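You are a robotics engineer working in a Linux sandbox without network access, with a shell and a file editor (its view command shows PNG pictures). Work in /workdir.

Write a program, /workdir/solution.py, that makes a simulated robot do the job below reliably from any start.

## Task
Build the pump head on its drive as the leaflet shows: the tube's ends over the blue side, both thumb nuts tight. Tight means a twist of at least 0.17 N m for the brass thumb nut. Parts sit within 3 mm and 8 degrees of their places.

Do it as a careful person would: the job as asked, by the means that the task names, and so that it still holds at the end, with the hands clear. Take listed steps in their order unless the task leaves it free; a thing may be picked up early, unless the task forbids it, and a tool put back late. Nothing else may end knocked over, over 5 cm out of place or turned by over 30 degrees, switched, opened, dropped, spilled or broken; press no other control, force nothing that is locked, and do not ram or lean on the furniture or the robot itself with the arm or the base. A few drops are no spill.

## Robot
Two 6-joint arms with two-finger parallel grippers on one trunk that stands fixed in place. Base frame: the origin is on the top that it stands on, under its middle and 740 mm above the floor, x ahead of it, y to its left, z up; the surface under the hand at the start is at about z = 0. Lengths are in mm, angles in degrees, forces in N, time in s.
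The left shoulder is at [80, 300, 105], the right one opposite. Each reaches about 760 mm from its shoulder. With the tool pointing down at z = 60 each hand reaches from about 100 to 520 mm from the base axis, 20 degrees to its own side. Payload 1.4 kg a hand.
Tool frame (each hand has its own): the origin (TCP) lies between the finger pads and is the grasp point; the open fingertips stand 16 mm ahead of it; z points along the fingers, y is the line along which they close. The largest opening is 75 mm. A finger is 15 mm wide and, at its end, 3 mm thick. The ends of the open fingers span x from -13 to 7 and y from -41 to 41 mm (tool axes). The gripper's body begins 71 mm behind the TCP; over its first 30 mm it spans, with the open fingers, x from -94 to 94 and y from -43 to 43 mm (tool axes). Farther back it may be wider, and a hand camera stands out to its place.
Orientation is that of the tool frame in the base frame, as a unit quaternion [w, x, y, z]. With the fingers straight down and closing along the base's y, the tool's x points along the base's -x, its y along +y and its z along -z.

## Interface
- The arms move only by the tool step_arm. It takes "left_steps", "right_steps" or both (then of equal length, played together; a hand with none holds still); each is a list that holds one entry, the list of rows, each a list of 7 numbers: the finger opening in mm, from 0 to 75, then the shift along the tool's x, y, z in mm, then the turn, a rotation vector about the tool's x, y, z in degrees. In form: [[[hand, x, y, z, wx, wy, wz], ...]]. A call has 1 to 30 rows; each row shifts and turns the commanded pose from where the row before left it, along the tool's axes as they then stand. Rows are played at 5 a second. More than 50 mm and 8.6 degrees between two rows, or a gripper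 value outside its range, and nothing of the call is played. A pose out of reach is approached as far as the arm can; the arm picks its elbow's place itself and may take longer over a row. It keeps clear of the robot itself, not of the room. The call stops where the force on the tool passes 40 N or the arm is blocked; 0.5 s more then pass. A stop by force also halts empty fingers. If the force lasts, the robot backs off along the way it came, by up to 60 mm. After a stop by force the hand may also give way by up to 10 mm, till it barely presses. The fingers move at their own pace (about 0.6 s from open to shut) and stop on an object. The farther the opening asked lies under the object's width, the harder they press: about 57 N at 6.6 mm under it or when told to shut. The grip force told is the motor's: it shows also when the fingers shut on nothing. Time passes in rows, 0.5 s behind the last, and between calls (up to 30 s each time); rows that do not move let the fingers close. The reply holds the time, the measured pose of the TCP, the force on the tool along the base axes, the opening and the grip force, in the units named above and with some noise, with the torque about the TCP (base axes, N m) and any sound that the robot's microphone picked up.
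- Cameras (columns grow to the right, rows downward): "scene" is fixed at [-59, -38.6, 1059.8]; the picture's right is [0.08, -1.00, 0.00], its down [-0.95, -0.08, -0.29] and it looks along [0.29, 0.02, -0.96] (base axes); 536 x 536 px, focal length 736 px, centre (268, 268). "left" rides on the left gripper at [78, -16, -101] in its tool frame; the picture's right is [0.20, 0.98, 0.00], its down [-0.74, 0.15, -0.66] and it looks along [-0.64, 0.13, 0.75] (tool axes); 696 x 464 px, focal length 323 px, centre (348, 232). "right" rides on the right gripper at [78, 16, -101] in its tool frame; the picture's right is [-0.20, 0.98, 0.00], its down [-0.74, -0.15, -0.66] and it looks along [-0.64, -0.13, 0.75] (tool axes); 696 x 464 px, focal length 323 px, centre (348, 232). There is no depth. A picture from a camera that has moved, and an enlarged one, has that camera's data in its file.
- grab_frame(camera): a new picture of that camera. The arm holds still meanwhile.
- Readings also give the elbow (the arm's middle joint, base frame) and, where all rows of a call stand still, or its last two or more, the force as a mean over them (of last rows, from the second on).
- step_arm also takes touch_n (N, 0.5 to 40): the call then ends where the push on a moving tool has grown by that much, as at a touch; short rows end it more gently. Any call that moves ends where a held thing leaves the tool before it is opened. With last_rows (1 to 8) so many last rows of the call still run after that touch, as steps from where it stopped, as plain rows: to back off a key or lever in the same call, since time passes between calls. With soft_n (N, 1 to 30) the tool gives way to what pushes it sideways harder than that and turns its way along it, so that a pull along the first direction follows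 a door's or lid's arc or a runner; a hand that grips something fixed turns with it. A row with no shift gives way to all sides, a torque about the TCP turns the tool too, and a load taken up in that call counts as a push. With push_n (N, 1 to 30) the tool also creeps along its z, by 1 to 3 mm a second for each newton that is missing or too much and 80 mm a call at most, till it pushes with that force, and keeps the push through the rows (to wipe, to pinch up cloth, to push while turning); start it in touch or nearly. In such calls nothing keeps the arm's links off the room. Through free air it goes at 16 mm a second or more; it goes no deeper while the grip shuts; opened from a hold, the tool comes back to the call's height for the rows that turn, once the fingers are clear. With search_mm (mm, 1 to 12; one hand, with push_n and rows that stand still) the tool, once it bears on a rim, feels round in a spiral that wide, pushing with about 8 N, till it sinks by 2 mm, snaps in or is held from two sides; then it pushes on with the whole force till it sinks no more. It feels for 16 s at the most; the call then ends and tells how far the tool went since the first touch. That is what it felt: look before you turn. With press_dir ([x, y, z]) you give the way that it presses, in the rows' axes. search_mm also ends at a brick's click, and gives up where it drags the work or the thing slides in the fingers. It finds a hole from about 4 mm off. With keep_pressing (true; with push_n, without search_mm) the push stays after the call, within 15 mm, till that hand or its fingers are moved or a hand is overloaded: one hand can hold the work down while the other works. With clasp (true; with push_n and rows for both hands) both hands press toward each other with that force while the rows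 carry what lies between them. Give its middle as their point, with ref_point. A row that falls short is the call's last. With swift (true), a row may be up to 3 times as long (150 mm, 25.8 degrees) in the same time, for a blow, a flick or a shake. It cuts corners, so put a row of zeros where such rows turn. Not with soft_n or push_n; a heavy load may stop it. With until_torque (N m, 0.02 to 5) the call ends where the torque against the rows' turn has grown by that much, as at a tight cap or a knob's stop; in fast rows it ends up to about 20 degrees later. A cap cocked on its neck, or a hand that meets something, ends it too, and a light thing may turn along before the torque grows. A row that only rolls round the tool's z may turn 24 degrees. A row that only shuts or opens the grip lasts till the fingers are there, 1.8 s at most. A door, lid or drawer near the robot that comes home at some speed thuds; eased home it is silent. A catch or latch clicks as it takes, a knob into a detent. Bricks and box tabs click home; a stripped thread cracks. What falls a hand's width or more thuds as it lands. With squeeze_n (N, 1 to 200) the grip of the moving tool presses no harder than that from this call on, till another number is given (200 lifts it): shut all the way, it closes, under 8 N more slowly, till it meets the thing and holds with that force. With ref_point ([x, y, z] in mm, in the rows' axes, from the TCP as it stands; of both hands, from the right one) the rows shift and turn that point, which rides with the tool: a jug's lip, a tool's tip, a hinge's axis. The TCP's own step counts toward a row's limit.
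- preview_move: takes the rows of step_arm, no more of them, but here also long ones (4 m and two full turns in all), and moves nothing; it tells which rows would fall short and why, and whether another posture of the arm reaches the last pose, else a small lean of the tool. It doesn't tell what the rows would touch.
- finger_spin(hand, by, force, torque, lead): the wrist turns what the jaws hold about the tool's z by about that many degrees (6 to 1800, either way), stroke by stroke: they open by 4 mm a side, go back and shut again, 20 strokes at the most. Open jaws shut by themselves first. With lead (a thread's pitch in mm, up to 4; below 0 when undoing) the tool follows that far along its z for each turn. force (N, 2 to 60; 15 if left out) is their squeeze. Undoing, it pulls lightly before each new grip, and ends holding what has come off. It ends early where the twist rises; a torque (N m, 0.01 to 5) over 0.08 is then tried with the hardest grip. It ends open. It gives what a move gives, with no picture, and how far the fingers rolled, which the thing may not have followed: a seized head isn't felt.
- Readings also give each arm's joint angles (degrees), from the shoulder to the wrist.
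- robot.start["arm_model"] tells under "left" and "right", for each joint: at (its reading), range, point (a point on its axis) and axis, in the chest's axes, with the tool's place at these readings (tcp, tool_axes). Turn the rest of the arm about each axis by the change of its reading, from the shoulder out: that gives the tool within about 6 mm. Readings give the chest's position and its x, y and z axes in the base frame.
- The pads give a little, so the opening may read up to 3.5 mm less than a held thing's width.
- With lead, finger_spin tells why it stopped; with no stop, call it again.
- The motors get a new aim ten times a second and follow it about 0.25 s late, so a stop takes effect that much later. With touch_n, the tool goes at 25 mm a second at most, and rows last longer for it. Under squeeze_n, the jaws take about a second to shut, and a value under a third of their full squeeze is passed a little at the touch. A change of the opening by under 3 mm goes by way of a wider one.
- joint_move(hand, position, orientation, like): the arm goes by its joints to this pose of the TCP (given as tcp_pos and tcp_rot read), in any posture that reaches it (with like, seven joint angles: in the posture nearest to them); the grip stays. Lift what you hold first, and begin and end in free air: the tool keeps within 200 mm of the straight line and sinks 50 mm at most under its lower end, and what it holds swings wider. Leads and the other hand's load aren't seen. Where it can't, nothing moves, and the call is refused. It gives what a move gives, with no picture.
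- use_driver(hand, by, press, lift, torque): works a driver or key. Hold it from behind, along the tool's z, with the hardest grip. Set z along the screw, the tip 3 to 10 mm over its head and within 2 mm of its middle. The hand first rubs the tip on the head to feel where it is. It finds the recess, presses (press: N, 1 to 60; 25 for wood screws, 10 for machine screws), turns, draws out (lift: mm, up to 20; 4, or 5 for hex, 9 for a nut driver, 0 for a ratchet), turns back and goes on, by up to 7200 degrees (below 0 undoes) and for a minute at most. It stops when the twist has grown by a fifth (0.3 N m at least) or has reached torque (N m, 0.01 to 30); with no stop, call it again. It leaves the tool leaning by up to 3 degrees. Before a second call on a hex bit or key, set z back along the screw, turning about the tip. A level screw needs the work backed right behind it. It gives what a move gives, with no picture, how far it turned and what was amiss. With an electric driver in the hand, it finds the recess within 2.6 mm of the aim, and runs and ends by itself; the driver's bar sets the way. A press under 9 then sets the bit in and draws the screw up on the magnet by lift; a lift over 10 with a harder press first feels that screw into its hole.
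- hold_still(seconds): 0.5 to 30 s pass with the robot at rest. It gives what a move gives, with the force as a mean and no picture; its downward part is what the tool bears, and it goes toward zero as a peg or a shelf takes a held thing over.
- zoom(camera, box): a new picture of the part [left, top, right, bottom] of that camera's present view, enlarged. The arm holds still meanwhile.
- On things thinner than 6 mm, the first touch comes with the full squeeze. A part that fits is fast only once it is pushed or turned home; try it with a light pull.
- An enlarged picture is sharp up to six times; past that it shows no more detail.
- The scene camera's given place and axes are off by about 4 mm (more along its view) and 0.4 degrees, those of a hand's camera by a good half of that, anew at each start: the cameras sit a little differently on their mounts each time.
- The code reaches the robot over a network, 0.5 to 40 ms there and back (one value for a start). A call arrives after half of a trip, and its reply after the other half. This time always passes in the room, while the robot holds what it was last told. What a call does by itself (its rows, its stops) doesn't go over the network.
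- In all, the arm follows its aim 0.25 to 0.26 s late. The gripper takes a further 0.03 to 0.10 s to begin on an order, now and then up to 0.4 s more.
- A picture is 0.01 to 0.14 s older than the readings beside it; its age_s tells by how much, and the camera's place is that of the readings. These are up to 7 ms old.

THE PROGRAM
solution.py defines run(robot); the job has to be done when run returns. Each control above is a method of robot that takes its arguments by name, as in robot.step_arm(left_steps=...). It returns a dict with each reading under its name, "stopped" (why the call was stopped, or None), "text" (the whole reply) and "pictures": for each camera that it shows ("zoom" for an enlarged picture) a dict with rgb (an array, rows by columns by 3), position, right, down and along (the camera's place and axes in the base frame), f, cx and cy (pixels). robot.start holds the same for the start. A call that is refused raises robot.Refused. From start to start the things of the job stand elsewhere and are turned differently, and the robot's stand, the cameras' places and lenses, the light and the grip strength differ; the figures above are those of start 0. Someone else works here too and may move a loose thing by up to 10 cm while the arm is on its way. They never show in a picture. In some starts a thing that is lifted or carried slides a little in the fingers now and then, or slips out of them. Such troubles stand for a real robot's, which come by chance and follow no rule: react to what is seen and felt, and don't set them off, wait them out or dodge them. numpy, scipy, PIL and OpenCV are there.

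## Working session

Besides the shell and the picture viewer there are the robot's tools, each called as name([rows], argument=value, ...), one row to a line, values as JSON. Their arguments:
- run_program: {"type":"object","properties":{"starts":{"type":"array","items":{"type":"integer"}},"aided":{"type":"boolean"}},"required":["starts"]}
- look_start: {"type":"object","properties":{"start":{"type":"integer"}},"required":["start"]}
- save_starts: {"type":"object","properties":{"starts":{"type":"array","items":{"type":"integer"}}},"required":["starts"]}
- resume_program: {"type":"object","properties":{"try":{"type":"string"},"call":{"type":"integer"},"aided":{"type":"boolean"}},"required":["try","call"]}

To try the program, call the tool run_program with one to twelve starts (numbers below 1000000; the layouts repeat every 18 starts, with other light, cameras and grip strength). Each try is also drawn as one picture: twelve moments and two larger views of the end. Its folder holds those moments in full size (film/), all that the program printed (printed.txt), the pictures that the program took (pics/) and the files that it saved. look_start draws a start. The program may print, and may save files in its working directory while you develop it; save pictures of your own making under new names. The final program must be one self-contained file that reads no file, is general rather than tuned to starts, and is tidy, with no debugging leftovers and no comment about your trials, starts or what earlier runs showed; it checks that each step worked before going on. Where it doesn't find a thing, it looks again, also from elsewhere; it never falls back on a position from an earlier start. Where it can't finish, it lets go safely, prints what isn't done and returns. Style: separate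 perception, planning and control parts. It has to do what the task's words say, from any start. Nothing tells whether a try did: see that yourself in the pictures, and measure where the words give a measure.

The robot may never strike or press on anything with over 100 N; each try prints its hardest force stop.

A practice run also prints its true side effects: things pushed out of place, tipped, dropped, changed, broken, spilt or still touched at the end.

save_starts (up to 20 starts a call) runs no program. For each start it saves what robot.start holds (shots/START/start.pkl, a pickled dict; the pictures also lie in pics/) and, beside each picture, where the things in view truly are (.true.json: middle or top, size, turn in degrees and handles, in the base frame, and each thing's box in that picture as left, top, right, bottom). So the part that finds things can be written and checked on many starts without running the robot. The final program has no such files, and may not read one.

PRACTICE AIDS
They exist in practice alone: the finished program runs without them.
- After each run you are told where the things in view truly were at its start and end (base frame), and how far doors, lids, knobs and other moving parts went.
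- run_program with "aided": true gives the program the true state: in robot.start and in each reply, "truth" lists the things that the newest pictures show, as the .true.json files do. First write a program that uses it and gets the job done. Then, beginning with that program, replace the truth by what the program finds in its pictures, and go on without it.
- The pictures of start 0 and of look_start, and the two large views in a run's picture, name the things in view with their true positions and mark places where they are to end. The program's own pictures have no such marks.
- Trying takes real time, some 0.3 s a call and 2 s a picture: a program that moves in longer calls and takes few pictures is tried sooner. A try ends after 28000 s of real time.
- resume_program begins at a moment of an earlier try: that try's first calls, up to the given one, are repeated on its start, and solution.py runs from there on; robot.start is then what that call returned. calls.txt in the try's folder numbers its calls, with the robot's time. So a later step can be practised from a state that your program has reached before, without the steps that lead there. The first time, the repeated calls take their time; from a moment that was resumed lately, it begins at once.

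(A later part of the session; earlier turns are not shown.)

```bash
cd /workdir; for r in runs/03[05]_start*; do grep -A4 "meet_drive" $r/trace.txt | grep -E "hunt drive|bias" | paste - - | sed -E "s/ +/ /g; s/^/$(basename $r) /" | cut -c1-190; done
```

```text
030_start55  33 48s hunt drive s0.94 v0.9 pic33 moved [-19.5 5.3 -5.5 -3.7 3.4 1.5]	 33 48s l see_drive -> bias [ 3.87 -2.96 3.51 -4.84 2.95 1.74]
030_start55  45 62s hunt drive s0.92 v0.9 pic45 moved [-19.5 5.6 -7. -3.9 3.6 1.5]	 45 62s l see_drive -> bias [ 4.12 -3.19 3.5 -4.79 3.24 2. ]
030_start55  57 77s hunt drive s0.91 v0.9 pic57 moved [-19.9 6.6 -7.1 -3.8 3.7 1.5]	 57 77s l see_drive -> bias [ 4.25 -3.33 3.71 -4.93 3.23 2.11]
030_start55  69 91s hunt drive s0.89 v0.9 pic69 moved [-19.2 6.5 -7.4 -3.8 3.6 1.6]	 69 91s l see_drive -> bias [ 4.17 -3.26 3.52 -4.71 3.16 1.97]
030_start55  81 105s hunt drive s0.92 v0.9 pic81 moved [-19.9 6.5 -7.1 -3.8 3.7 1.4]	 81 105s l see_drive -> bias [ 4.2 -3.26 3.59 -4.88 3.23 2.16]
030_start55  93 119s hunt drive s0.91 v0.9 pic93 moved [-19.8 6.2 -7.1 -3.9 3.6 1.6]	 93 119s l see_drive -> bias [ 4.14 -3.16 3.42 -4.76 3.19 1.95]
030_start55  105 134s hunt drive s0.94 v0.9 pic105 moved [-19.4 6.5 -6.8 -3.9 3.6 1.6]	 105 134s l see_drive -> bias [ 4.23 -3.32 3.72 -4.89 3.22 2.01]
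030_start56  28 49s hunt drive s0.91 v1.0 pic28 moved [-1.3 9.9 2.8 2.9 1.2 1. ]	 28 49s l see_drive -> bias [ 0.95 1.51 -1.26 1.11 2.81 -0.34]
030_start56  197 249s hunt drive s0.76 v0.9 pic197 moved [ 5.8 -1.4 5.4 -1.1 -0.4 0.8]	 197 249s r see_drive -> bias [-0.26 2.44 -3.56 2.11 0.67 0.34]
030_start56  247 298s hunt drive s0.90 v0.9 pic247 moved [-1.3 10.2 0.3 3.2 0.9 1.1]	 247 298s l see_drive -> bias [ 1.21 1.33 -1.6 1.43 3.13 -0.23]
030_start56  348 411s hunt drive s0.83 v0.7 pic348 moved [-1.7 9.4 0.3 3. 0.8 1.1]	 348 411s l see_drive -> bias [ 1.16 1.1 -1.33 1.29 2.91 -0.32]
030_start56  433 530s hunt drive s0.64 v0.9 pic433 moved [ 5.2 -2.2 3.4 -1.1 -0.8 1.1]	 433 530s r see_drive -> bias [ 0.1 2.1 -3.35 2.26 1.25 0.77]
030_start57  15 36s hunt drive s0.86 v0.9 pic15 moved [ -0. -13.9 -0.6 -2.9 -2.7 1.5]	 15 36s l see_drive -> bias [ 1.99 2.19 -2.77 0.5 3.98 -0.11]
030_start57  204 265s hunt drive s0.94 v0.9 pic204 moved [-2.5 -6.1 1.2 -1.4 0.3 0.7]	 204 265s r see_drive -> bias [ 0.15 -0.93 1.89 -1.54 1.45 0.52]
030_start57  463 700s hunt drive s0.81 v0.8 pic463 moved [ 2.7 -13.7 0.8 -2.8 -2.5 1.6]	 463 700s l see_drive -> bias [ 1.46 1.52 -1.66 -0.05 3.72 -0.61]
030_start57  535 769s hunt drive s0.85 v0.9 pic535 moved [-0.2 -6. 0.9 -1.3 0.6 0.9]	 535 769s r see_drive -> bias [ 0.46 0.33 -0.2 -0.42 1.68 0.92]
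030_start57  575 824s hunt drive s0.83 v0.8 pic575 moved [ 2.6 -14.2 0.8 -2.9 -2.6 1.5]	 575 824s l see_drive -> bias [ 1.54 1.46 -1.56 -0.18 3.83 -0.55]
030_start59  22 38s hunt drive s0.86 v1.0 pic22 moved [-7. -2.5 3.3 -1.2 1.1 -2.5]	 22 38s l see_drive -> bias [-0.52 0.55 -0.04 1.06 -0.08 1.98]
030_start59  98 130s hunt drive s0.85 v1.0 pic98 moved [-13.2 -0.1 -2.2 2.5 1.6 0.5]	 98 130s r see_drive -> bias [ 2.04 -2.59 4.04 -4.28 1.43 2.22]
030_start60  31 55s hunt drive s0.93 v0.9 pic31 moved [ 2.4 -1.7 3.3 0.5 -0.5 -1.9]	 31 55s l see_drive -> bias [ 0.61 0.78 0.17 -0.59 1. 2.37]
030_start60  206 271s hunt drive s0.47 v0.8 pic206 moved [-18.3 13.9 42.7 3.6 -2.9 -7.3]	 207 271s hunt drive s0.89 v0.9 pic207 moved [ 6. -13.8 13.3 -4.3 -3.8 -6.1]
030_start61  22 43s hunt drive s0.89 v1.0 pic22 moved [ 2.8 5.4 -0.1 -1.1 0.7 -0.1]	 22 43s l see_drive -> bias [-1.83 -2.44 2.59 -1.09 -1.15 -1.64]
030_start61  236 307s hunt drive s0.92 v1.0 pic236 moved [-11.8 3.3 20.1 3.3 4.4 0.3]	 236 307s r see_drive -> bias [-1.57 5.72 -7.96 6.18 -3.77 0.07]
030_start62  47 62s hunt drive s0.84 v1.0 pic47 moved [10.1 10.4 2. -0. -3. -1.9]	 47 62s r see_drive -> bias [ 2.49 -0.95 1.56 -3.24 1.57 0.43]
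030_start62  163 214s hunt drive s0.83 v1.0 pic163 moved [ 1.7 16.4 13. 2.8 1.4 -0.3]	 163 214s l see_drive -> bias [-1.15 0.51 1.17 1.4 -0.46 -0.76]
030_start64  44 51s hunt drive s0.93 v0.9 pic44 moved [ 8.4 5.6 6.6 3.7 1.5 -6.8]	 44 51s l see_drive -> bias [-2.16 1.31 -0.92 2.04 -2.03 5.19]
030_start64  292 353s hunt drive s0.89 v0.9 pic292 moved [ 4.3 -2.9 -1.8 -1.4 -0.2 0.8]	 292 353s r see_drive -> bias [ 0.9 -1.12 2.11 -2.1 1.48 1.25]
030_start64  327 388s hunt drive s0.89 v0.9 pic327 moved [ 8.4 6.9 5.2 3.5 1.5 -6.8]	 327 388s l see_drive -> bias [-2.01 1.14 -1.09 2.2 -1.84 5.32]
030_start64  380 453s hunt drive s0.88 v1.0 pic380 moved [ 4.1 -2.8 -2.6 -1.4 -0.2 0.9]	 380 453s r see_drive -> bias [ 0.91 -0.91 1.53 -1.67 1.51 1.4 ]
030_start66  24 44s hunt drive s0.86 v0.9 pic24 moved [-10.8 -10.3 6.6 -4.1 2.1 6.6]	 24 44s l see_drive -> bias [ 0.17 3.76 -4.72 3.47 2.62 -6.98]
030_start66  71 105s hunt drive s0.89 v0.9 pic71 moved [-11.8 -10.5 -3. -1.2 3.3 1.8]	 71 105s r see_drive -> bias [ 1.05 -3.03 5.23 -5.73 0.99 2.66]
030_start69  44 74s hunt drive s0.96 v0.9 pic44 moved [ 18.4 -14. 0.4 1.3 -4. 0. ]	 44 74s l see_drive -> bias [ 3.19 1.6 -1.58 -2.37 3.9 2.56]
030_start69  85 124s hunt drive s0.91 v0.9 pic85 moved [ 28.4 -19.5 12.4 -5.5 -2.5 0.5]	 85 124s r see_drive -> bias [-2.99 2.85 -0.92 3.6 2.08 -2.7 ]
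030_start69  91 130s hunt drive s0.93 v0.9 pic91 moved [ 30.4 -22.7 10.9 -5.8 -2.7 0.4]	 91 130s r see_drive -> bias [-3.14 2.89 -1.6 4.5 2.32 -2.89]
030_start69  187 244s hunt drive s0.94 v0.9 pic187 moved [ 22.6 -17.5 -2.3 0.9 -4.5 -0.1]	 187 244s l see_drive -> bias [ 3.28 1.92 -2.56 -2.37 3.99 2.67]
030_start69  193 251s hunt drive s0.94 v0.8 pic193 moved [ 22.5 -17.2 -2.2 1. -4.5 -0.1]	 193 251s l see_drive -> bias [ 3.2 2.07 -2.79 -2.18 3.99 2.6 ]
030_start69  268 340s hunt drive s0.88 v0.9 pic268 moved [ 32. -23.5 11.3 -5.7 -2.6 0.3]	 268 340s r see_drive -> bias [-3.54 2.54 -1.15 4.24 2.35 -3.47]
030_start69  274 347s hunt drive s0.89 v0.9 pic274 moved [ 32.2 -23.5 10.9 -5.7 -2.6 0.3]	 274 347s r see_drive -> bias [-3.64 2.53 -1.18 4.29 2.22 -3.54]
030_start70  22 39s hunt drive s0.88 v1.0 pic22 moved [ 8.9 2. 2. -0.2 -2.1 2.5]	 22 39s r see_drive -> bias [-0.42 1.02 -0.89 1.95 0.02 2.04]
030_start70  109 148s hunt drive s0.84 v0.9 pic109 moved [-13.8 -17.6 14.9 -3.2 1.8 -2. ]	 109 148s l see_drive -> bias [-0.15 -0.63 3.02 0.62 2.75 0.89]
030_start70  188 246s hunt drive s0.91 v1.0 pic188 moved [ 8.8 1.1 2. -0.2 -2.2 2.5]	 188 246s r see_drive -> bias [-0.24 1.19 -1.08 2.08 0.08 2.23]
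030_start70  574 840s hunt drive s0.80 v0.8 pic574 moved [10.2 1.5 2.5 -0.7 -2.5 2.7]	 574 840s r see_drive -> bias [-0.85 1.39 -1.23 2.35 -0.51 1.94]
030_start71  60 81s hunt drive s0.93 v1.0 pic60 moved [ -1. -16.8 4.5 -3.4 0.3 -0.3]	 60 81s r see_drive -> bias [ 0.02 0.73 0.06 1.61 2.26 -0.74]
035_start72  26 42s hunt drive s0.89 v1.0 pic26 moved [ 3.9 -22.7 2.4 -5.3 -0.1 3.8]	 26 42s l see_drive -> bias [ 1.16 0.8 -0.37 2.65 4. -2.96 0.71 -0.16 1.4 ]
035_start72  104 142s hunt drive s0.84 v1.0 pic104 moved [ 8.1 11.2 0.2 1.6 -1.9 -2.2]	 104 142s r see_drive -> bias [-0.54 0.07 -0.19 2.11 -2.09 -2.4 1.08 0.08 1.18]
035_start72  165 221s hunt drive s0.89 v1.0 pic165 moved [ 8.1 11. 3.5 1.7 -2.1 -2.3]	 165 221s r see_drive -> bias [-0.63 0.09 0.37 1.58 -2.28 -2.56 0.93 -0.36 0.55]
035_start72  205 269s hunt drive s0.95 v1.0 pic205 moved [ 3. -23.1 5.6 -5.1 -0. 3.5]	 205 269s l see_drive -> bias [ 0.79 0.58 0.39 1.95 3.78 -3.08 0.61 0.32 0.67]
035_start73  25 42s hunt drive s0.94 v1.0 pic25 moved [-13.6 2.2 -3.2 -3.2 3.7 1.6]	 25 42s l see_drive -> bias [ 2.49 -3.28 3.32 -4.56 2.09 0.49 -2.68 2.9 -4.5 ]
035_start73  130 168s hunt drive s0.91 v0.9 pic130 moved [17.6 5.6 7.4 1. -1.3 0.2]	 130 168s r see_drive -> bias [ 1.32 1.14 0.13 -1.44 -1.4 1.73 -0.58 0.73 -0.59]
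035_start74  34 58s hunt drive s0.93 v0.9 pic34 moved [ 8.2 13.6 -4. 3.2 0.9 1.7]	 34 58s l see_drive -> bias [ 0.56 2.77 -3.66 1.86 2.97 -1.5 2.89 -1.39 3.34]
035_start74  214 278s hunt drive s0.80 v0.8 pic214 moved [14.4 2.4 -1.7 -0.7 -0.4 1.7]	 214 278s r see_drive -> bias [-1.11 1.22 -1.87 1.26 0.67 0.35 3.02 4.16 4.11]
035_start74  245 319s hunt drive s0.88 v0.8 pic245 moved [15.9 0.8 2.3 -0.4 -0.4 1.6]	 245 319s r see_drive -> bias [-1.3 0.83 -0.8 0.29 0.58 0.07 1.37 1.32 1.33]
035_start74  270 355s hunt drive s0.92 v0.9 pic270 moved [ 7.6 13.8 0.5 3.2 1. 1.5]	 270 355s l see_drive -> bias [ 0.47 2.68 -2.65 1.1 2.93 -1.49 2.3 -1.07 2.3 ]
035_start76  22 44s hunt drive s0.87 v1.0 pic22 moved [ 3.2 -0.9 4.1 -0.3 -1.6 -1.1]	 22 44s r see_drive -> bias [ 0.79 -1.36 1.62 -1.55 0.94 -0.49 -0.58 -0.34 -1.53]
035_start76  63 97s hunt drive s0.93 v0.9 pic63 moved [-0.3 2.9 11.2 1.9 1.2 -2.8]	 63 97s l see_drive -> bias [-0.69 1.21 0.37 0.05 -0.98 2.35 -0.22 -0.46 0. ]
035_start77  22 38s hunt drive s0.94 v0.9 pic22 moved [-9. 6.5 2.8 -1.4 0.8 -2.3]	 22 38s l see_drive -> bias [-2.19 1.08 -0.56 0.97 -0.53 0.17 1.05 -0.03 0.85]
035_start77  60 91s hunt drive s0.74 v1.0 pic60 moved [ 11.9 -7.7 -30.1 -3.4 9. -5.1]	 60 91s r see_drive -> bias [ -8.51 -5.91 3.15 0.27 -12.09 -10.99 0.98 -7.9 -3.62]
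035_start77  109 160s hunt drive s0.85 v0.8 pic109 moved [-10.8 2.1 1.4 -1.4 -0.1 -2.3]	 109 160s l see_drive -> bias [-2.06 0.94 -0.79 1.12 -0.61 0.29 1.16 -0.23 1.12]
035_start77  155 214s hunt drive s0.84 v0.9 pic155 moved [-11.1 1.8 1.4 -1.3 -0. -2.3]	 155 214s l see_drive -> bias [-2.02 0.83 -0.67 1.06 -0.51 0.32 1.06 -0.18 1.03]
035_start77  200 267s hunt drive s0.88 v0.9 pic200 moved [-18.5 1.7 -3.8 1.7 2.3 0.5]	 200 267s r see_drive -> bias [ 1.27 0.19 -0.58 -2.35 1.28 1.53 -0.69 0.35 -0.81]
035_start77  253 337s hunt drive s0.83 v0.9 pic253 moved [-10.9 1.7 1.4 -1.5 -0.1 -2.3]	 253 337s l see_drive -> bias [-2.1 0.98 -0.83 1.2 -0.67 0.25 1.23 -0.24 1.21]
035_start77  280 379s hunt drive s0.84 v0.9 pic280 moved [-10.9 1.5 1.3 -1.4 0. -2.3]	 280 379s l see_drive -> bias [-1.96 0.92 -0.79 1.2 -0.48 0.42 1.14 -0.3 1.18]
035_start77  304 415s hunt drive s0.83 v0.9 pic304 moved [-10.5 1.8 1.5 -1.4 -0.2 -2.4]	 304 415s l see_drive -> bias [-2.09 0.82 -0.63 1. -0.71 0.39 1.05 -0.16 0.98]
035_start81  45 72s hunt drive s0.87 v1.0 pic45 moved [-0.8 -0.3 1. -0.1 0.3 -0.1]	 45 72s l see_drive -> bias [-0.1 -0. 0.19 -0.16 -0.31 -0.01 -0.02 0.14 -0.2 ]
035_start81  135 181s hunt drive s0.91 v1.0 pic135 moved [-1.6 -5.1 -5.9 -1.8 -1.6 1.9]	 135 181s r see_drive -> bias [ 2.08 0.16 -1.31 1.9 2.86 3.51 -1.55 1.67 1.54]
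035_start81  343 446s hunt drive s0.87 v1.0 pic343 moved [-1.5 -4.3 -5.8 -2.3 -1.5 1.7]	 343 446s r see_drive -> bias [ 2.31 0.89 -1.93 2.29 3.04 3.54 -1.38 2.19 2.13]
035_start81  527 793s hunt drive s0.87 v0.9 pic527 moved [-1.9 -4. -6. -2.3 -1.5 1.8]	 527 793s r see_drive -> bias [ 2.43 0.9 -2. 2.33 3.13 3.73 -1.4 2.29 2.2 ]
035_start81  798 1064s hunt drive s0.82 v0.9 pic798 moved [-2.6 -4.2 -5.6 -2.5 -1.5 1.9]	 798 1064s r see_drive -> bias [ 2.53 1.02 -2.02 2.42 3.17 4. -1.46 2.4 2.26]
035_start82  23 38s hunt drive s0.86 v0.9 pic23 moved [13. 8.6 4.1 3.7 1.2 -6.9]	 23 38s l see_drive -> bias [-2.41 0.19 0.31 2.08 -1.74 4.99 0.12 -0.68 0.92]
035_start82  104 141s hunt drive s0.93 v1.0 pic104 moved [ 8.9 -1.6 -1.6 -1.3 -0.2 0.8]	 104 141s r see_drive -> bias [ 1.27 0.16 -0.26 -0.99 1.49 1.64 -0.6 0.49 -0.36]
035_start83  35 63s hunt drive s0.91 v1.0 pic35 moved [ 1.3 5.3 -3.4 2.3 -2. 1.4]	 35 63s l see_drive -> bias [ 1.96 0.37 -1.04 1.44 2.99 0.08 -0.43 -1.03 1.26]
035_start83  77 117s hunt drive s0.90 v1.0 pic77 moved [-0.2 -0.7 0.9 -0.5 -0. -0. ]	 77 117s r see_drive -> bias [ 0.14 0.42 -0.28 0.32 0.18 0.09 0.08 0.34 0.35]
035_start83  483 732s hunt drive s0.89 v0.9 pic483 moved [-1.6 1.4 0.3 -0.6 0.2 -0.9]	 483 732s r see_drive -> bias [ 0.33 0.88 -0.87 0.59 -0.06 -0.61 0.46 0.75 0.86]
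035_start84  24 49s hunt drive s0.94 v0.9 pic24 moved [ -2.6 -17. 6.8 -4.1 2.2 6.2]	 24 49s l see_drive -> bias [ 1. 0.48 0.41 1.65 2.91 -5.76 0.96 0.67 0.63]
035_start84  64 101s hunt drive s0.89 v1.0 pic64 moved [ -2.4 -17.5 -3.9 -1.1 3.1 1.4]	 64 101s r see_drive -> bias [ 2.29 -2.21 2.53 -3.59 1.18 3.51 -4.22 -2.27 -4.47]
035_start85  28 43s hunt drive s0.94 v0.9 pic28 moved [ 3.2 -18.5 1.5 -0.3 0.5 0.6]	 28 43s l see_drive -> bias [ 0.98 3.06 -2.84 -0.16 -0.55 0.47 2.01 -1.84 1.83]
035_start85  203 252s hunt drive s0.85 v0.8 pic203 moved [ -1. -38.4 14.1 -4.7 0. -1.6]	 203 252s r see_drive -> bias [-1.73 -1.05 2.61 1.06 2.86 -4.28 -0.78 -3.06 -1.81]
035_start85  209 260s hunt drive s0.85 v0.9 pic209 moved [ 2.9 -37.7 12.6 -4.4 1.1 -1.8]	 209 260s r see_drive -> bias [-2.46 0.33 0.64 2.4 1.59 -4.94 1.63 -0.52 1.02]
035_start86  48 61s hunt drive s0.92 v0.9 pic48 moved [ 5.7 -12.7 -0.7 -3.2 0.4 -1.9]	 48 61s r see_drive -> bias [ 0.66 1.69 -1.83 0.81 2.96 -1.58 1.4 0.68 1.52]
035_start86  167 208s hunt drive s0.92 v1.0 pic167 moved [18.5 2.8 7.3 2.4 -4.2 4. ]	 167 208s l see_drive -> bias [ 0.06 1.9 -1.53 1.49 3.02 -5.1 3.25 -3.71 3.72]
035_start86  201 258s hunt drive s0.94 v1.0 pic201 moved [17.5 5. 8.7 2.8 -4.3 3.9]	 201 258s l see_drive -> bias [ 0.15 1.94 -1.46 1.78 3.1 -4.96 2.93 -3.32 3.42]
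035_start86  259 328s hunt drive s0.93 v0.9 pic259 moved [ 5. -9.9 -0.5 -2.8 0.4 -2.1]	 259 328s r see_drive -> bias [ 0.75 1.55 -1.59 0.7 2.52 -1.71 1.23 0.57 1.31]
035_start89  62 97s hunt drive s0.95 v1.0 pic62 moved [ -5.6 -20.6 8.3 -3.5 0.7 -0.3]	 62 97s r see_drive -> bias [-0.15 -0.09 1.15 1.72 2.13 -0.94 -0.31 -0.69 0.03]
035_start89  162 214s hunt drive s0.94 v1.0 pic162 moved [ -4.9 -22.3 4.9 -3.4 0.3 -0.2]	 162 214s r see_drive -> bias [-0.32 -0.4 0.61 2.21 2.22 -1.06 -0.36 -0.87 0.4 ]
```

```bash
cd /workdir; sed -n 125,260p runs/035_start77/trace.txt | grep -v -E "choose|settle" | cut -c1-190
```

```text
  72   109s     r slide -> miss [ -2.45  -3.05 -10.45] F [-0.6, -1.2, -1.4] T [0.04, 0.07, 0.06]
  73   109s       refine roller s0.36 v0.7 pic73 moved [-0.   0.4 -2.7 -4.9  1.8 -0. ]
  73   109s       hunt roller s0.74 v0.7 pic73 moved [-0.3 -0.5 -2.4 -0.7 -0.6  0. ]
  73   109s       refine roller s0.74 v0.7 pic73 moved [ 5.1  0.  -4.  -0.  -0.  -0. ]
  73   109s       refine roller s0.74 v0.7 pic73 moved [ 3.9  0.  -3.1 -0.  -0.1 -0. ]
  73   109s       refine roller s0.73 v0.7 pic73 moved [ 2.8  0.  -2.2 -0.  -0.1  0. ]
  73   109s       refine roller s0.72 v0.7 pic73 moved [ 1.7  0.  -1.2 -0.  -0.1  0. ]
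  73   109s       refine roller s0.73 v0.7 pic73 moved [ 0.5  0.  -0.3 -0.  -0.1 -0. ]
  73   109s       refine roller s0.71 v0.7 pic73 moved [-0.6  0.   0.6 -0.  -0.1  0. ]
  73   109s       refine roller s0.71 v0.7 pic73 moved [-1.8  0.   1.5 -0.  -0.1 -0. ]
  73   109s       refine roller s0.71 v0.7 pic73 moved [-2.9  0.   2.4 -0.  -0.1  0. ]
  73   109s       refine roller s0.71 v0.7 pic73 moved [-4.1  0.   3.3 -0.  -0.1  0. ]
  73   109s     r see_held -> hold [ 5.15  0.   24.36] axis [-20.33   0.01 -53.57] width 17.7
  73   109s   r insert (seat[ 0. 18.  8.])
  73   109s     r enter (seat[ 0. 18.  8.])
  74   112s       r travel -> q [65. 41. 47. 74. 97. -1.] at [310.  78. 152.]
  75   112s         hunt drive s0.68 v0.7 pic75 moved [-33.2 -29.5   0.5   1.1  -0.9   2.3]
  75   112s       r see_drive -> bias [ -7.37  -5.21   2.92  -0.21 -10.35 -10.23   0.57  -7.84  -3.34]
  76   112s         refine roller s0.88 v0.7 pic76 moved [-0.3  0.1  0.2 -0.3 -0.  -0. ]
  76   112s         refine roller s0.95 v0.7 pic76 moved [ 4.7  0.  -3.8 -0.   0.5  0. ]
  76   112s         refine roller s0.93 v0.7 pic76 moved [ 3.7  0.  -2.9 -0.   0.1  0. ]
  76   112s         refine roller s0.93 v0.7 pic76 moved [ 2.5  0.  -2.  -0.   0.1  0. ]
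  76   112s         refine roller s0.93 v0.7 pic76 moved [ 1.4  0.  -1.1 -0.   0.1  0. ]
  76   112s         refine roller s0.93 v0.7 pic76 moved [ 0.3  0.  -0.2 -0.   0.1  0. ]
  76   112s         refine roller s0.93 v0.7 pic76 moved [-0.9  0.   0.7 -0.   0.1  0. ]
  76   112s         refine roller s0.93 v0.7 pic76 moved [-2.   0.   1.6 -0.   0.1  0. ]
  76   112s         refine roller s0.92 v0.7 pic76 moved [-3.1  0.   2.5 -0.   0.   0. ]
  76   112s         refine roller s0.91 v0.7 pic76 moved [-4.2  0.   3.4 -0.   0.   0. ]
  76   112s       r see_held -> hold [ 5.36  0.   24.12] axis [-20.72   0.   -53.42] width 17.7
  76   112s         refine rotor s0.09 v0.8 pic76 moved [ 0.3 -0.   0.  -0.  -0.  -0.3]
  76   112s       r see_work -> [-42.3 11.9 61.4] y88.2 t1.3 lag [ 0.28  1.09 -1.03  0.06  0.43  0.71] F [-1.1, -4.2, -1.6] T [0.03, 0.04, 0.03]
  77   115s       r slide -> miss [-29.29  22.14  20.81] F [-5.7, 5.1, 8.9] T [-0.01, -0.03, -0.08]
  81   120s         refine drive s0.17 v0.6 pic81 moved [-2.5  0.3  2.8 -1.1 -4.7  1.3]
  81   120s         hunt drive s0.80 v0.6 pic81 moved [-5.2 -1.1 12.1 -1.8 -2.8 -0.5]
  81   120s       r see_drive -> bias [ -6.28  -1.63   0.47   1.72  -9.11 -10.04   3.02  -3.43   0.36]
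  82   120s         refine roller s0.92 v0.7 pic82 moved [-0.2  0.1  0.1 -0.2 -0.4 -0. ]
  82   120s         refine roller s0.92 v0.7 pic82 moved [ 4.9  0.  -3.9 -0.   0.2  0. ]
  82   120s         refine roller s0.91 v0.7 pic82 moved [ 3.8  0.  -3.  -0.   0.   0. ]
  82   120s         refine roller s0.91 v0.7 pic82 moved [ 2.7  0.  -2.1 -0.  -0.   0. ]
  82   120s         refine roller s0.92 v0.7 pic82 moved [ 1.5  0.  -1.2 -0.  -0.  -0. ]
  82   120s         refine roller s0.91 v0.7 pic82 moved [ 0.4  0.  -0.3 -0.  -0.  -0. ]
  82   120s         refine roller s0.91 v0.7 pic82 moved [-0.7  0.   0.6 -0.  -0.   0. ]
  82   120s         refine roller s0.91 v0.7 pic82 moved [-1.9  0.   1.6 -0.  -0.1  0. ]
  82   120s         refine roller s0.92 v0.7 pic82 moved [-3.   0.   2.5 -0.  -0.1  0. ]
  82   120s         refine roller s0.91 v0.7 pic82 moved [-4.1  0.   3.3 -0.  -0.1  0. ]
  82   120s       r see_held -> hold [ 5.27  0.   24.16] axis [-20.49   0.   -53.51] width 17.7
  82   120s         refine rotor s0.17 v0.8 pic82 moved [ 0.2  0.   0.  -0.  -0.  -1.3]
  82   120s       r see_work -> [-39.0 21.0 42.9] y92.9 t13.8 lag [-5.58  6.96  3.75 -0.12 15.58 -3.84] F [-16.8, 2.4, 19.4] T [0.07, -0.17, 0.01]
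  91   136s         refine drive s0.08 v0.7 pic91 moved [-0.9  1.9  0.   1.8  2.4 -1.6]
  91   136s         hunt drive s0.65 v0.6 pic91 moved [-24.  -21.4   1.1   4.7  -7.7  -7. ]
  92   136s         hunt drive s0.94 v0.6 pic92 moved [-29.9 -23.1  -0.4   7.4   2.1 -20.4]
  92   136s       r see_drive -> bias [ -3.06  -7.66  10.4   -7.73  -3.18  -8.93  -2.04 -11.85  -7.2 ]
  92   136s       r see_drive -> bias [ -3.06  -7.66  10.4   -7.73  -3.18  -8.93  -2.04 -11.85  -7.2 ]
  93   136s         refine roller s0.77 v0.7 pic93 moved [-0.2  0.1  0.1  0.3  0.7  0. ]
  93   136s         refine roller s0.75 v0.7 pic93 moved [ 4.6  0.  -3.6  0.   0.  -0. ]
  93   136s         refine roller s0.77 v0.7 pic93 moved [ 3.5  0.  -2.7  0.  -0.   0. ]
  93   136s         refine roller s0.77 v0.7 pic93 moved [ 2.4  0.  -1.9  0.  -0.  -0. ]
  93   136s         refine roller s0.79 v0.7 pic93 moved [ 1.3  0.  -1.   0.  -0.  -0. ]
  93   136s         refine roller s0.80 v0.7 pic93 moved [ 0.2  0.  -0.1  0.  -0.   0. ]
  93   136s         refine roller s0.79 v0.7 pic93 moved [-0.9  0.   0.8  0.  -0.   0. ]
  93   136s         refine roller s0.78 v0.7 pic93 moved [-2.   0.   1.6  0.  -0.   0. ]
  93   136s         refine roller s0.80 v0.7 pic93 moved [-3.2  0.   2.5  0.  -0.   0. ]
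  93   136s         refine roller s0.77 v0.7 pic93 moved [-4.3  0.   3.4  0.  -0.1  0. ]
  93   136s       r see_held -> hold [ 5.32  0.   24.13] axis [-21.11  -0.   -53.27] width 17.7
  93   136s         refine rotor s0.14 v0.9 pic93 moved [ 0.1 -0.6 -0.  -0.   0.   0.6]
  93   136s       r see_work -> [-45.3 -7.2 14.1] y108.4 t19.1 lag [ 0.24  1.01 -0.42  0.3   0.19  0.04] F [1.0, 0.1, 0.3] T [-0.02, -0.01, -0.02]
  93   136s     r sink ([372.4 28.8 65.7] y50.9 t0.1)
  94   143s       r slide -> miss [-1.56  3.72 -1.7 ] F [-0.5, 0.6, 0.9] T [-0.05, -0.01, 0.01]
  94   143s     r release ()
  97   147s       r slide -> miss [ 0.01 -0.89  0.89] F [-2.6, -2.2, -1.4] T [0.04, -0.03, 0.04]
  98   147s       refine drive s0.76 v0.8 pic98 moved [-0.3  4.4  2.4 -0.7 -1.4 -0.4]
  98   147s     r see_drive -> bias [ -3.86  -4.59   6.09  -4.92  -3.46 -10.13  -4.26  -9.35  -6.31]
  99   147s       refine roller s0.50 v0.6 pic99 moved [ 1.8  1.1 -2.2  1.1  2.6 -0. ]
  99   147s       hunt roller s0.84 v0.6 pic99 moved [ 6.3  0.6 -6.2  0.5  0.  -0. ]
  99   147s     r see_placed -> roller[20.8 -11.5 59.5] y-30.3 t0.5
  99   147s     SETBACK in insert the roller does not sit right
  99   147s  recover ()
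  99   147s   l get_clear ()
 101   149s   r get_clear ()
 104   152s     r slide -> miss [ 0.78 -1.14  1.98] F [-4.0, -4.1, -2.2] T [0.07, 0.01, 0.01]
 104   152s  locate_drive ()
 104   152s    withdraw ()
 105   156s     r travel -> q [ -7. -28. 100.  81.  91.   1.] at [ 232. -342.  218.]
 106   156s     examine drive s0.83 v0.9 [344.6 56.5 -0.0] y74.5 t0.0
 106   156s  mount (seat[ 0. 18.  8.])
 106   156s    plan (seat[ 0. 18.  8.])
 106   156s    plan -> (left roller[207.0 397.5 -3.6] y0.0 t1.7 seat[ 0. 18.  8.]) cpu 48
 106   156s   l meet_drive ()
 107   160s     l travel -> q [41. 17. 70. 84. 90.  0.] at [311.  84. 187.]
 108   160s       match fingertips s0.85 v1.0 pic108 moved [ 0. -0. -0. -0. -0.  0.]
 109   160s       hunt drive s0.85 v0.8 pic109 moved [-10.8   2.1   1.4  -1.4  -0.1  -2.3]
 109   160s     l see_drive -> bias [-2.06  0.94 -0.79  1.12 -0.61  0.29  1.16 -0.23  1.12]
 110   160s       refine drive s0.82 v0.8 pic110 moved [ 0.1 -0.3 -0.7 -0.5  0.1 -0.1]
 110   160s     l see_drive -> bias [-2.1   1.54 -1.62  1.87 -0.67  0.39  1.87 -0.81  2.08]
 110   160s   l pick (roller[207.0 397.5 -3.6] y0.0 t1.7 seat[ 0. 18.  8.])
 111   164s     l travel -> q [-34. -13. 133.  57.  91.  12.] at [206. 395.  55.]
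 112   164s       hunt roller s0.83 v1.0 pic112 moved [-7.  -4.6 13.  -1.1  2.7 -0. ]
 113   164s       refine roller s0.93 v1.0 pic113 moved [-0.1 -0.2  0.4  0.9 -0.6 -0. ]
 113   164s       match rotor board s0.75 v0.5 pic112 moved [-1.9 -3.7 -4.2 -1.2  0.2  0.2]
 113   164s     l see_loose -> roller[200.3 394.2 -3.6] y0.0 t1.2
 114   166s     l slide -> miss [ 1.11 -0.82  2.8 ] F [-0.5, -0.4, 1.2] T [-0.05, 0.01, -0.01]
 116   168s       refine roller s0.88 v1.0 pic116 moved [ 0.1 -1.4 -0.5 -0.6  0.4  0. ]
 120   174s     l slide -> miss [1.51 2.09 1.97] F [0.2, 0.0, 0.8] T [0.03, 0.02, -0.03]
 120   174s     l lower -> 2.0
 122   177s     l slide -> miss [-0.88 -1.22 -4.38] F [-0.7, -1.1, -1.0] T [0.0, -0.01, -0.03]
 123   177s       refine roller s0.83 v0.7 pic123 moved [-0.3  0.1  0.1 -0.2  0.2 -0. ]
 123   177s       refine roller s0.79 v0.7 pic123 moved [ 3.4 -0.  -5.1  0.   0.  -0. ]
 123   177s       refine roller s0.78 v0.7 pic123 moved [ 2.6 -0.  -4.   0.  -0.1  0. ]
 123   177s       refine roller s0.78 v0.7 pic123 moved [ 1.8 -0.  -2.7  0.  -0.1  0. ]
 123   177s       refine roller s0.78 v0.7 pic123 moved [ 1.  -0.  -1.5 -0.  -0.1  0. ]
 123   177s       refine roller s0.78 v0.7 pic123 moved [ 0.3 -0.  -0.3 -0.  -0.1 -0. ]
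 123   177s       refine roller s0.79 v0.7 pic123 moved [-0.5 -0.   0.9 -0.  -0.2  0. ]
 123   177s       refine roller s0.79 v0.7 pic123 moved [-1.3 -0.   2.1 -0.  -0.2  0. ]
 123   177s       refine roller s0.78 v0.7 pic123 moved [-2.1 -0.   3.3 -0.  -0.2 -0. ]
 123   177s       refine roller s0.78 v0.7 pic123 moved [-2.9 -0.   4.5 -0.  -0.3  0. ]
 123   177s     l see_held -> hold [ 2.74 -0.   21.8 ] axis [ -1.15  -0.   -57.29] width 17.7
 123   177s   l insert (seat[ 0. 18.  8.])
 123   177s     l enter (seat[ 0. 18.  8.])
 124   181s       l travel -> q [35. 27. 65. 83. 91. 46.] at [360.  71. 148.]
 125   181s         hunt drive s0.83 v0.7 pic125 moved [ 0.1  1.8 -0.2  0.9 -0.1  0.2]
 125   181s       l see_drive -> bias [-2.03  0.9  -1.01  1.05 -0.54  0.25  1.47 -0.4   1.15]
 126   181s         refine roller s0.84 v0.7 pic126 moved [-0.1 -0.1  0.2 -0.1 -0.4  0. ]
 126   181s         refine roller s0.48 v0.7 pic126 moved [ 1.2 -0.  -2.5 -0.   1.  -0. ]
 126   181s         refine roller s0.81 v0.7 pic126 moved [ 2.7 -0.  -4.1  0.  -0.2  0. ]
```

```bash
cd /workdir; cat runs/035_start81/printed.txt | cut -c1-200; awk '$1>=495 && $1<=600' runs/035_start81/trace.txt | grep -v -E "choose|settle" | cut -c1-210
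```

```text
333 SETBACK in see_held the nut is not in the hand as it should be
510 SETBACK in pick the nut is not where it was
570 SETBACK in see_placed the nut is not where it was
682 SETBACK in plan no nut can be found
802 SETBACK in see_loose the nut is not where it was
914 SETBACK in plan no nut can be found
1028 SETBACK in plan no nut can be found
1140 SETBACK in plan no nut can be found
Not done: nuts and all after it, because no nut can be found.
1145 cpu 227 sim 1365.0
 504   758s         examine nut s0.76 v1.0 [346.0 1.8 -1.4] y9.0 t1.7
 504   758s         examine nut s0.82 v1.0 [333.8 21.1 5.6] y8.9 t2.2
 504   758s       scan from [-283. 1013.  375.] cpu 1 ((nut[333.8 21.1 5.6] y8.9 t2.2) ())
 504   758s    plan -> (right nut[333.8 21.1 5.6] y8.9 t2.2 seat[54.  0. 97.]) cpu 84
 504   758s   r pick (nut[333.8 21.1 5.6] y8.9 t2.2 seat[54.  0. 97.])
 505   765s     r travel -> q [44. 45. 56. 78. 85. 32.] at [333.  24.  70.]
 506   765s       hunt nut s0.85 v0.8 pic506 moved [ -9.3 -14.6 -13.4  -1.8  -0.5 -14.2]
 507   765s       refine nut s0.41 v0.8 pic507 moved [-1.5 -0.1  3.4  3.   1.6 -4.2]
 507   765s       refine nut s0.82 v0.8 pic507 moved [ 0.8 -0.4 -1.6 -2.5  0.4  3.5]
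 507   765s       refine nut s0.82 v0.8 pic507 moved [ 0.7 -0.4 -1.6 -2.5  0.5 -1. ]
 507   765s       refine nut s0.82 v0.8 pic507 moved [ 0.7 -0.5 -1.6 -2.4  0.6 -5.5]
 507   765s       match rotor board s0.69 v0.4 pic506 moved [-1.3 -8.3 -6.2 -1.3 -0.3 -0.2]
 507   765s     r see_loose -> nut[324.6 3.8 5.6] y2.8 t3.1
 508   768s     r slide -> miss [-2.7   2.27 -8.54] F [1.0, -0.1, -0.2] T [0.01, 0.01, -0.01]
 510   769s       refine nut s0.23 v0.6 pic510 moved [-1.1 -0.2  0.4 -0.   0.1 -2. ]
 510   769s       refine nut s0.20 v0.6 pic510 moved [-0.8 -0.1  0.2  0.2 -0.4 -0.9]
 510   769s       refine nut s0.17 v0.6 pic510 moved [ 0.3  0.1 -0.9 -0.1  0.   1.2]
 510   769s       refine nut s0.19 v0.6 pic510 moved [-1.2 -0.1  0.  -0.1 -0.1  1. ]
 510   769s       hunt nut s0.45 v0.7 pic510 moved [ 2.6  3.1 -4.   1.4  0.1  1.5]
 510   769s     SETBACK in pick the nut is not where it was
 510   769s  recover ()
 510   769s   l get_clear ()
 512   772s   r get_clear ()
 515   776s     r slide -> miss [-0.72 -1.04 -7.14] F [0.5, -0.8, -1.2] T [0.03, -0.05, 0.02]
 515   776s  locate_drive ()
 515   776s    withdraw ()
 516   779s     r travel -> q [ -8. -27. 100.  81.  89.  -0.] at [ 233. -324.  237.]
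 517   779s  fasten (seat[54.  0. 97.])
 517   779s    plan (seat[54.  0. 97.])
 517   779s      search ((nut) 16)
 518   785s       l travel -> q [ 64.  -0.  95.  85.  90. -55.] at [196.  94. 168.]
 523   785s         examine nut s0.89 v1.0 [328.9 -5.6 -1.0] y3.6 t3.3
 523   785s       scan from [224. 174. 269.] cpu 1 ((nut[328.9 -5.6 -1.0] y3.6 t3.3) ())
 523   785s    plan -> (right nut[328.9 -5.6 -1.0] y3.6 t3.3 seat[54.  0. 97.]) cpu 90
 524   791s   l travel -> q [ -8. -28. 100.  82.  90.  -0.] at [236. 324. 237.]
 524   791s   r meet_drive ()
 525   793s     r travel -> q [56.  2. 86. 84. 89. -1.] at [205. -80. 193.]
 526   793s       match fingertips s0.90 v1.0 pic526 moved [-0.3 -0.1  0.6  0.  -0.  -0. ]
 527   793s       hunt drive s0.87 v0.9 pic527 moved [-1.9 -4.  -6.  -2.3 -1.5  1.8]
 527   793s     r see_drive -> bias [ 2.43  0.9  -2.    2.33  3.13  3.73 -1.4   2.29  2.2 ]
 528   793s       refine drive s0.86 v0.9 pic528 moved [ 0.   0.1  0.  -0.  -0.  -0. ]
 528   793s     r see_drive -> bias [ 2.43  0.92 -2.01  2.32  3.13  3.73 -1.4   2.3   2.2 ]
 528   793s   r pick (nut[328.9 -5.6 -1.0] y3.6 t3.3 seat[54.  0. 97.])
 529   799s     r travel -> q [41. 35. 66. 79. 89. 55.] at [326.  -3.  96.]
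 530   799s       hunt nut s0.83 v0.9 pic530 moved [ 1.7 13.9 -8.5 -0.1 -0.1 -8.7]
 531   799s       refine nut s0.82 v0.9 pic531 moved [ 0.4 -0.  -1.3 -0.   1.8  8.6]
 531   799s       refine nut s0.82 v0.9 pic531 moved [ 0.4 -0.1 -1.3  0.1  1.8  4.1]
 531   799s       refine nut s0.82 v0.9 pic531 moved [ 0.4 -0.1 -1.3  0.2  1.8 -0.4]
 531   799s       refine nut s0.82 v0.9 pic531 moved [ 0.4 -0.1 -1.3  0.2  1.8 -4.9]
 531   799s       match rotor board s0.88 v0.1 pic530 moved [-5.6 -4.6 -2.2 -0.5  0.2 -0.4]
 531   799s     r see_loose -> nut[323.4 10.2 -1.0] y3.3 t3.7
 532   802s     r slide -> miss [ 2.45 -1.71  7.25] F [0.7, 0.1, 0.6] T [-0.02, 0.0, 0.01]
 534   804s       refine nut s0.23 v1.0 pic534 moved [ 0.9 -0.6 -1.3  0.5 -0.4 -0.1]
 534   804s       refine nut s0.22 v1.0 pic534 moved [ 0.2 -0.  -0.9  2.6  1.5 -2.8]
 534   804s       refine nut s0.27 v1.0 pic534 moved [-0.4  0.1 -0.4 -0.2  2.   0.8]
 534   804s       refine nut s0.23 v1.0 pic534 moved [-0.   0.  -0.1 -0.3  0.5  2.5]
 534   804s       hunt nut s0.61 v0.9 pic534 moved [ 2.8  4.5 -3.1  0.3 -0.8  0.5]
 538   811s     r slide -> miss [0.78 1.41 1.78] F [0.1, -0.1, -0.1] T [-0.01, -0.05, -0.01]
 538   811s     r lower -> 1.8
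 540   814s     r slide -> miss [-0.32 -0.93 -7.33] F [-1.4, -1.0, -1.1] T [-0.01, 0.0, -0.02]
 541   814s       refine nut s0.48 v0.7 pic541 moved [ 1.6  0.7 -2.6 -0.2  2.3  3.7]
 541   814s       refine nut s0.29 v0.7 pic541 moved [-0.3  0.8 -0.1  0.6  2.4 -1.2]
 541   814s       refine nut s0.40 v0.8 pic541 moved [ 0.   0.7 -0.5 -1.2 -0.9  4.7]
 541   814s       refine nut s0.37 v0.7 pic541 moved [ 0.4  0.6 -0.2  0.7  0.   1.3]
 541   814s       hunt nut s0.85 v0.7 pic541 moved [ 3.4 -0.  -4.3 -0.1  0.  -1.3]
 541   814s     r see_held -> hold [-0.31 -0.14 22.18] axis [  0.01   0.44 -57.3 ] width 23.5
 541   814s   r start_nut (seat[54.  0. 97.])
 541   814s     r enter (seat[54.  0. 97.])
 542   819s       r travel -> q [ 69.  10.  90.  81.  87. -41.] at [173. -44. 149.]
 543   819s         hunt drive s0.85 v0.6 pic543 moved [-4.1 -2.   5.3 -0.   0.9  0.5]
 543   819s       r see_drive -> bias [ 2.32  0.78 -1.1   1.84  2.28  4.08 -1.57  1.58  1.26]
 544   819s         refine nut s0.48 v0.7 pic544 moved [-1.   0.4  0.1  2.2  1.2  3. ]
 544   819s         refine nut s0.81 v0.7 pic544 moved [ 0.1 -0.1 -0.1 -0.1  0.3  4.3]
 544   819s         refine nut s0.81 v0.7 pic544 moved [ 0.1 -0.1 -0.1 -0.   0.2 -0.2]
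 544   819s         refine nut s0.81 v0.7 pic544 moved [ 0.  -0.  -0.1  0.   0.3 -4.7]
 544   819s       r see_held -> hold [-0.34 -0.21 22.32] axis [ -0.22   0.56 -57.3 ] width 23.5
 544   819s       r see_work -> [1.7 4.2 19.6] y-52.7 t0.5 lag [ 0.22  0.83 -0.24  0.02 -0.14  0.7 ] F [-0.3, -0.2, 1.3] T [-0.03, 0.0, -0.04]
 545   821s       r slide -> miss [ 0.64 -1.81  0.06] F [0.1, -0.2, -0.8] T [-0.01, 0.04, 0.01]
 549   825s         refine drive s0.87 v0.6 pic549 moved [-0.3 -0.5  0.3  0.1  0.  -0.1]
 549   825s       r see_drive -> bias [ 2.32  0.61 -0.88  1.74  2.23  4.   -1.61  1.39  1.09]
 550   825s         refine nut s0.46 v0.7 pic550 moved [-1.3  0.3  0.3  1.1  1.2  1.7]
 550   825s         refine nut s0.83 v0.7 pic550 moved [-0.   0.   0.  -0.   0.   4.5]
 550   825s         refine nut s0.83 v0.7 pic550 moved [-0.  0.  0.  0.  0.  0.]
 550   825s         refine nut s0.84 v0.7 pic550 moved [-0.   0.1  0.1  0.1 -0.  -4.3]
 550   825s       r see_held -> hold [-0.3  -0.16 22.25] axis [ -0.21   0.48 -57.3 ] width 23.5
 550   825s       r see_work -> [-0.6 3.1 10.1] y-51.5 t0.3 lag [ 0.42  0.69 -0.23 -0.34  0.32  1.22] F [-0.8, -1.0, -1.0] T [-0.02, -0.03, 0.02]
 559   838s         refine drive s0.87 v0.7 pic559 moved [ 0.6 -0.3  1.   0.2  0.   0. ]
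 559   838s       r see_drive -> bias [ 2.18  0.45 -0.57  1.44  2.16  3.87 -1.52  1.15  0.81]
 560   838s         refine nut s0.41 v0.7 pic560 moved [-0.5  1.   0.   0.6  0.4 -0.1]
 560   838s         refine nut s0.79 v0.7 pic560 moved [ 0.1 -0.1 -0.1 -0.1 -0.1  4.3]
 560   838s         refine nut s0.79 v0.7 pic560 moved [ 0.1 -0.1 -0.1 -0.  -0.1 -0.2]
 560   838s         refine nut s0.68 v0.7 pic560 moved [-0.1  0.1  0.2  2.   0.4 -4. ]
 560   838s       r see_held -> hold [-0.38 -0.21 22.38] axis [ -0.1   0.5 -57.3] width 23.5
 560   838s       r see_work -> [-0.3 -0.6 -1.3] y-53.0 t1.8 lag [ 0.25  0.77 -0.46  0.18  0.33  0.89] F [-0.1, -0.8, -0.4] T [0.04, 0.0, 0.02]
 562   844s       turned [  -0.17    1.13 -149.62] width 23.5 F [0.4, 0.1, 1.9] T [0.02, -0.02, -0.02]
 564   850s     r twist -> 21 rows (35, 0.15) -> False
 565   852s     r slide -> miss [ 0.26  0.56 -4.83] F [0.3, -2.3, -0.6] T [0.04, 0.04, 0.02]
 565   852s   r tighten (nut[171.4 -42.1 101.3] y126.1 t4.6 seat[54.  0. 97.])
 566   853s     r travel -> q [ 69.  11.  86.  83.  87. -44.] at [172. -41. 152.]
 567   853s       hunt drive s0.86 v0.7 pic567 moved [-0.3  1.9 -0.5 -0.1  0.1  0.1]
 567   853s     r see_drive -> bias [ 2.26  0.91 -1.12  1.62  2.11  4.06 -1.52  1.63  1.23]
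 568   856s     r slide -> miss [-0.92  1.78 -2.33] F [1.6, 1.4, 0.4] T [-0.02, 0.03, 0.0]
 569   856s       refine drive s0.76 v0.6 pic569 moved [-0.3 -3.   0.1 -0.2  0.   0. ]
 569   856s     r see_drive -> bias [ 2.17  0.53 -0.7   1.74  2.13  3.98 -1.61  1.24  0.97]
 570   856s       refine nut s0.31 v1.0 pic570 moved [ 0.1 -0.3 -0.3 -0.8  0.6 -0.8]
 570   856s       refine nut s0.33 v1.0 pic570 moved [-0.5 -0.7 -0.1  0.6 -1.9 -1.2]
 570   856s       refine nut s0.31 v1.0 pic570 moved [-0.3 -1.   0.1  0.1  1.2 -2.2]
 570   856s       refine nut s0.30 v1.0 pic570 moved [ 0.3 -1.1  0.   0.3 -0.6 -1.3]
 570   856s       hunt nut s0.43 v1.0 pic570 moved [-0.1 -4.2 -2.7  0.2 -1.   2.4]
 570   856s     SETBACK in see_placed the nut is not where it was
 570   856s  recover ()
 570   856s   l get_clear ()
 572   859s   r get_clear ()
 575   862s     r slide -> miss [-0.9  -2.77 -4.  ] F [-0.3, -1.0, -0.2] T [0.04, -0.01, -0.02]
 575   862s  locate_drive ()
 575   862s    withdraw ()
 576   867s     r travel -> q [ -8. -27.  99.  82.  89.  -1.] at [ 231. -319.  239.]
 577   867s  fasten (seat[54.  0. 97.])
 577   867s    plan (seat[54.  0. 97.])
 577   867s      search ((nut) 16)
 578   870s       l travel -> q [65. -1. 96. 85. 90. 55.] at [129.  63. 169.]
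 583   870s       scan from [ 45.  63. 271.] cpu 0 (() ())
 584   876s       l travel -> q [ 90.  20.  68.  85.  90. -55.] at [ 97. -57. 181.]
 589   876s       scan from [155.  16. 274.] cpu 0 (() ())
 590   882s       l travel -> q [ 65.  20.  68.  85.  90. 105.] at [187. -76. 184.]
 595   882s       scan from [ 128. -129.  289.] cpu 0 (() ())
 596   888s       l travel -> q [ 65.   1.  95.  85.  90. -54.] at [196.  90. 167.]
```

```bash
cd /workdir; export OMP_NUM_THREADS=1 OPENBLAS_NUM_THREADS=1; python3 tmp/fits.py 035_start81:510,534,570,560; ls runs/035_start81/film
```

```text
00_0s.png
01_69s.png
02_120s.png
03_168s.png
04_266s.png
05_371s.png
06_574s.png
07_759s.png
08_902s.png
09_1054s.png
10_1210s.png
11_1365s.png
```

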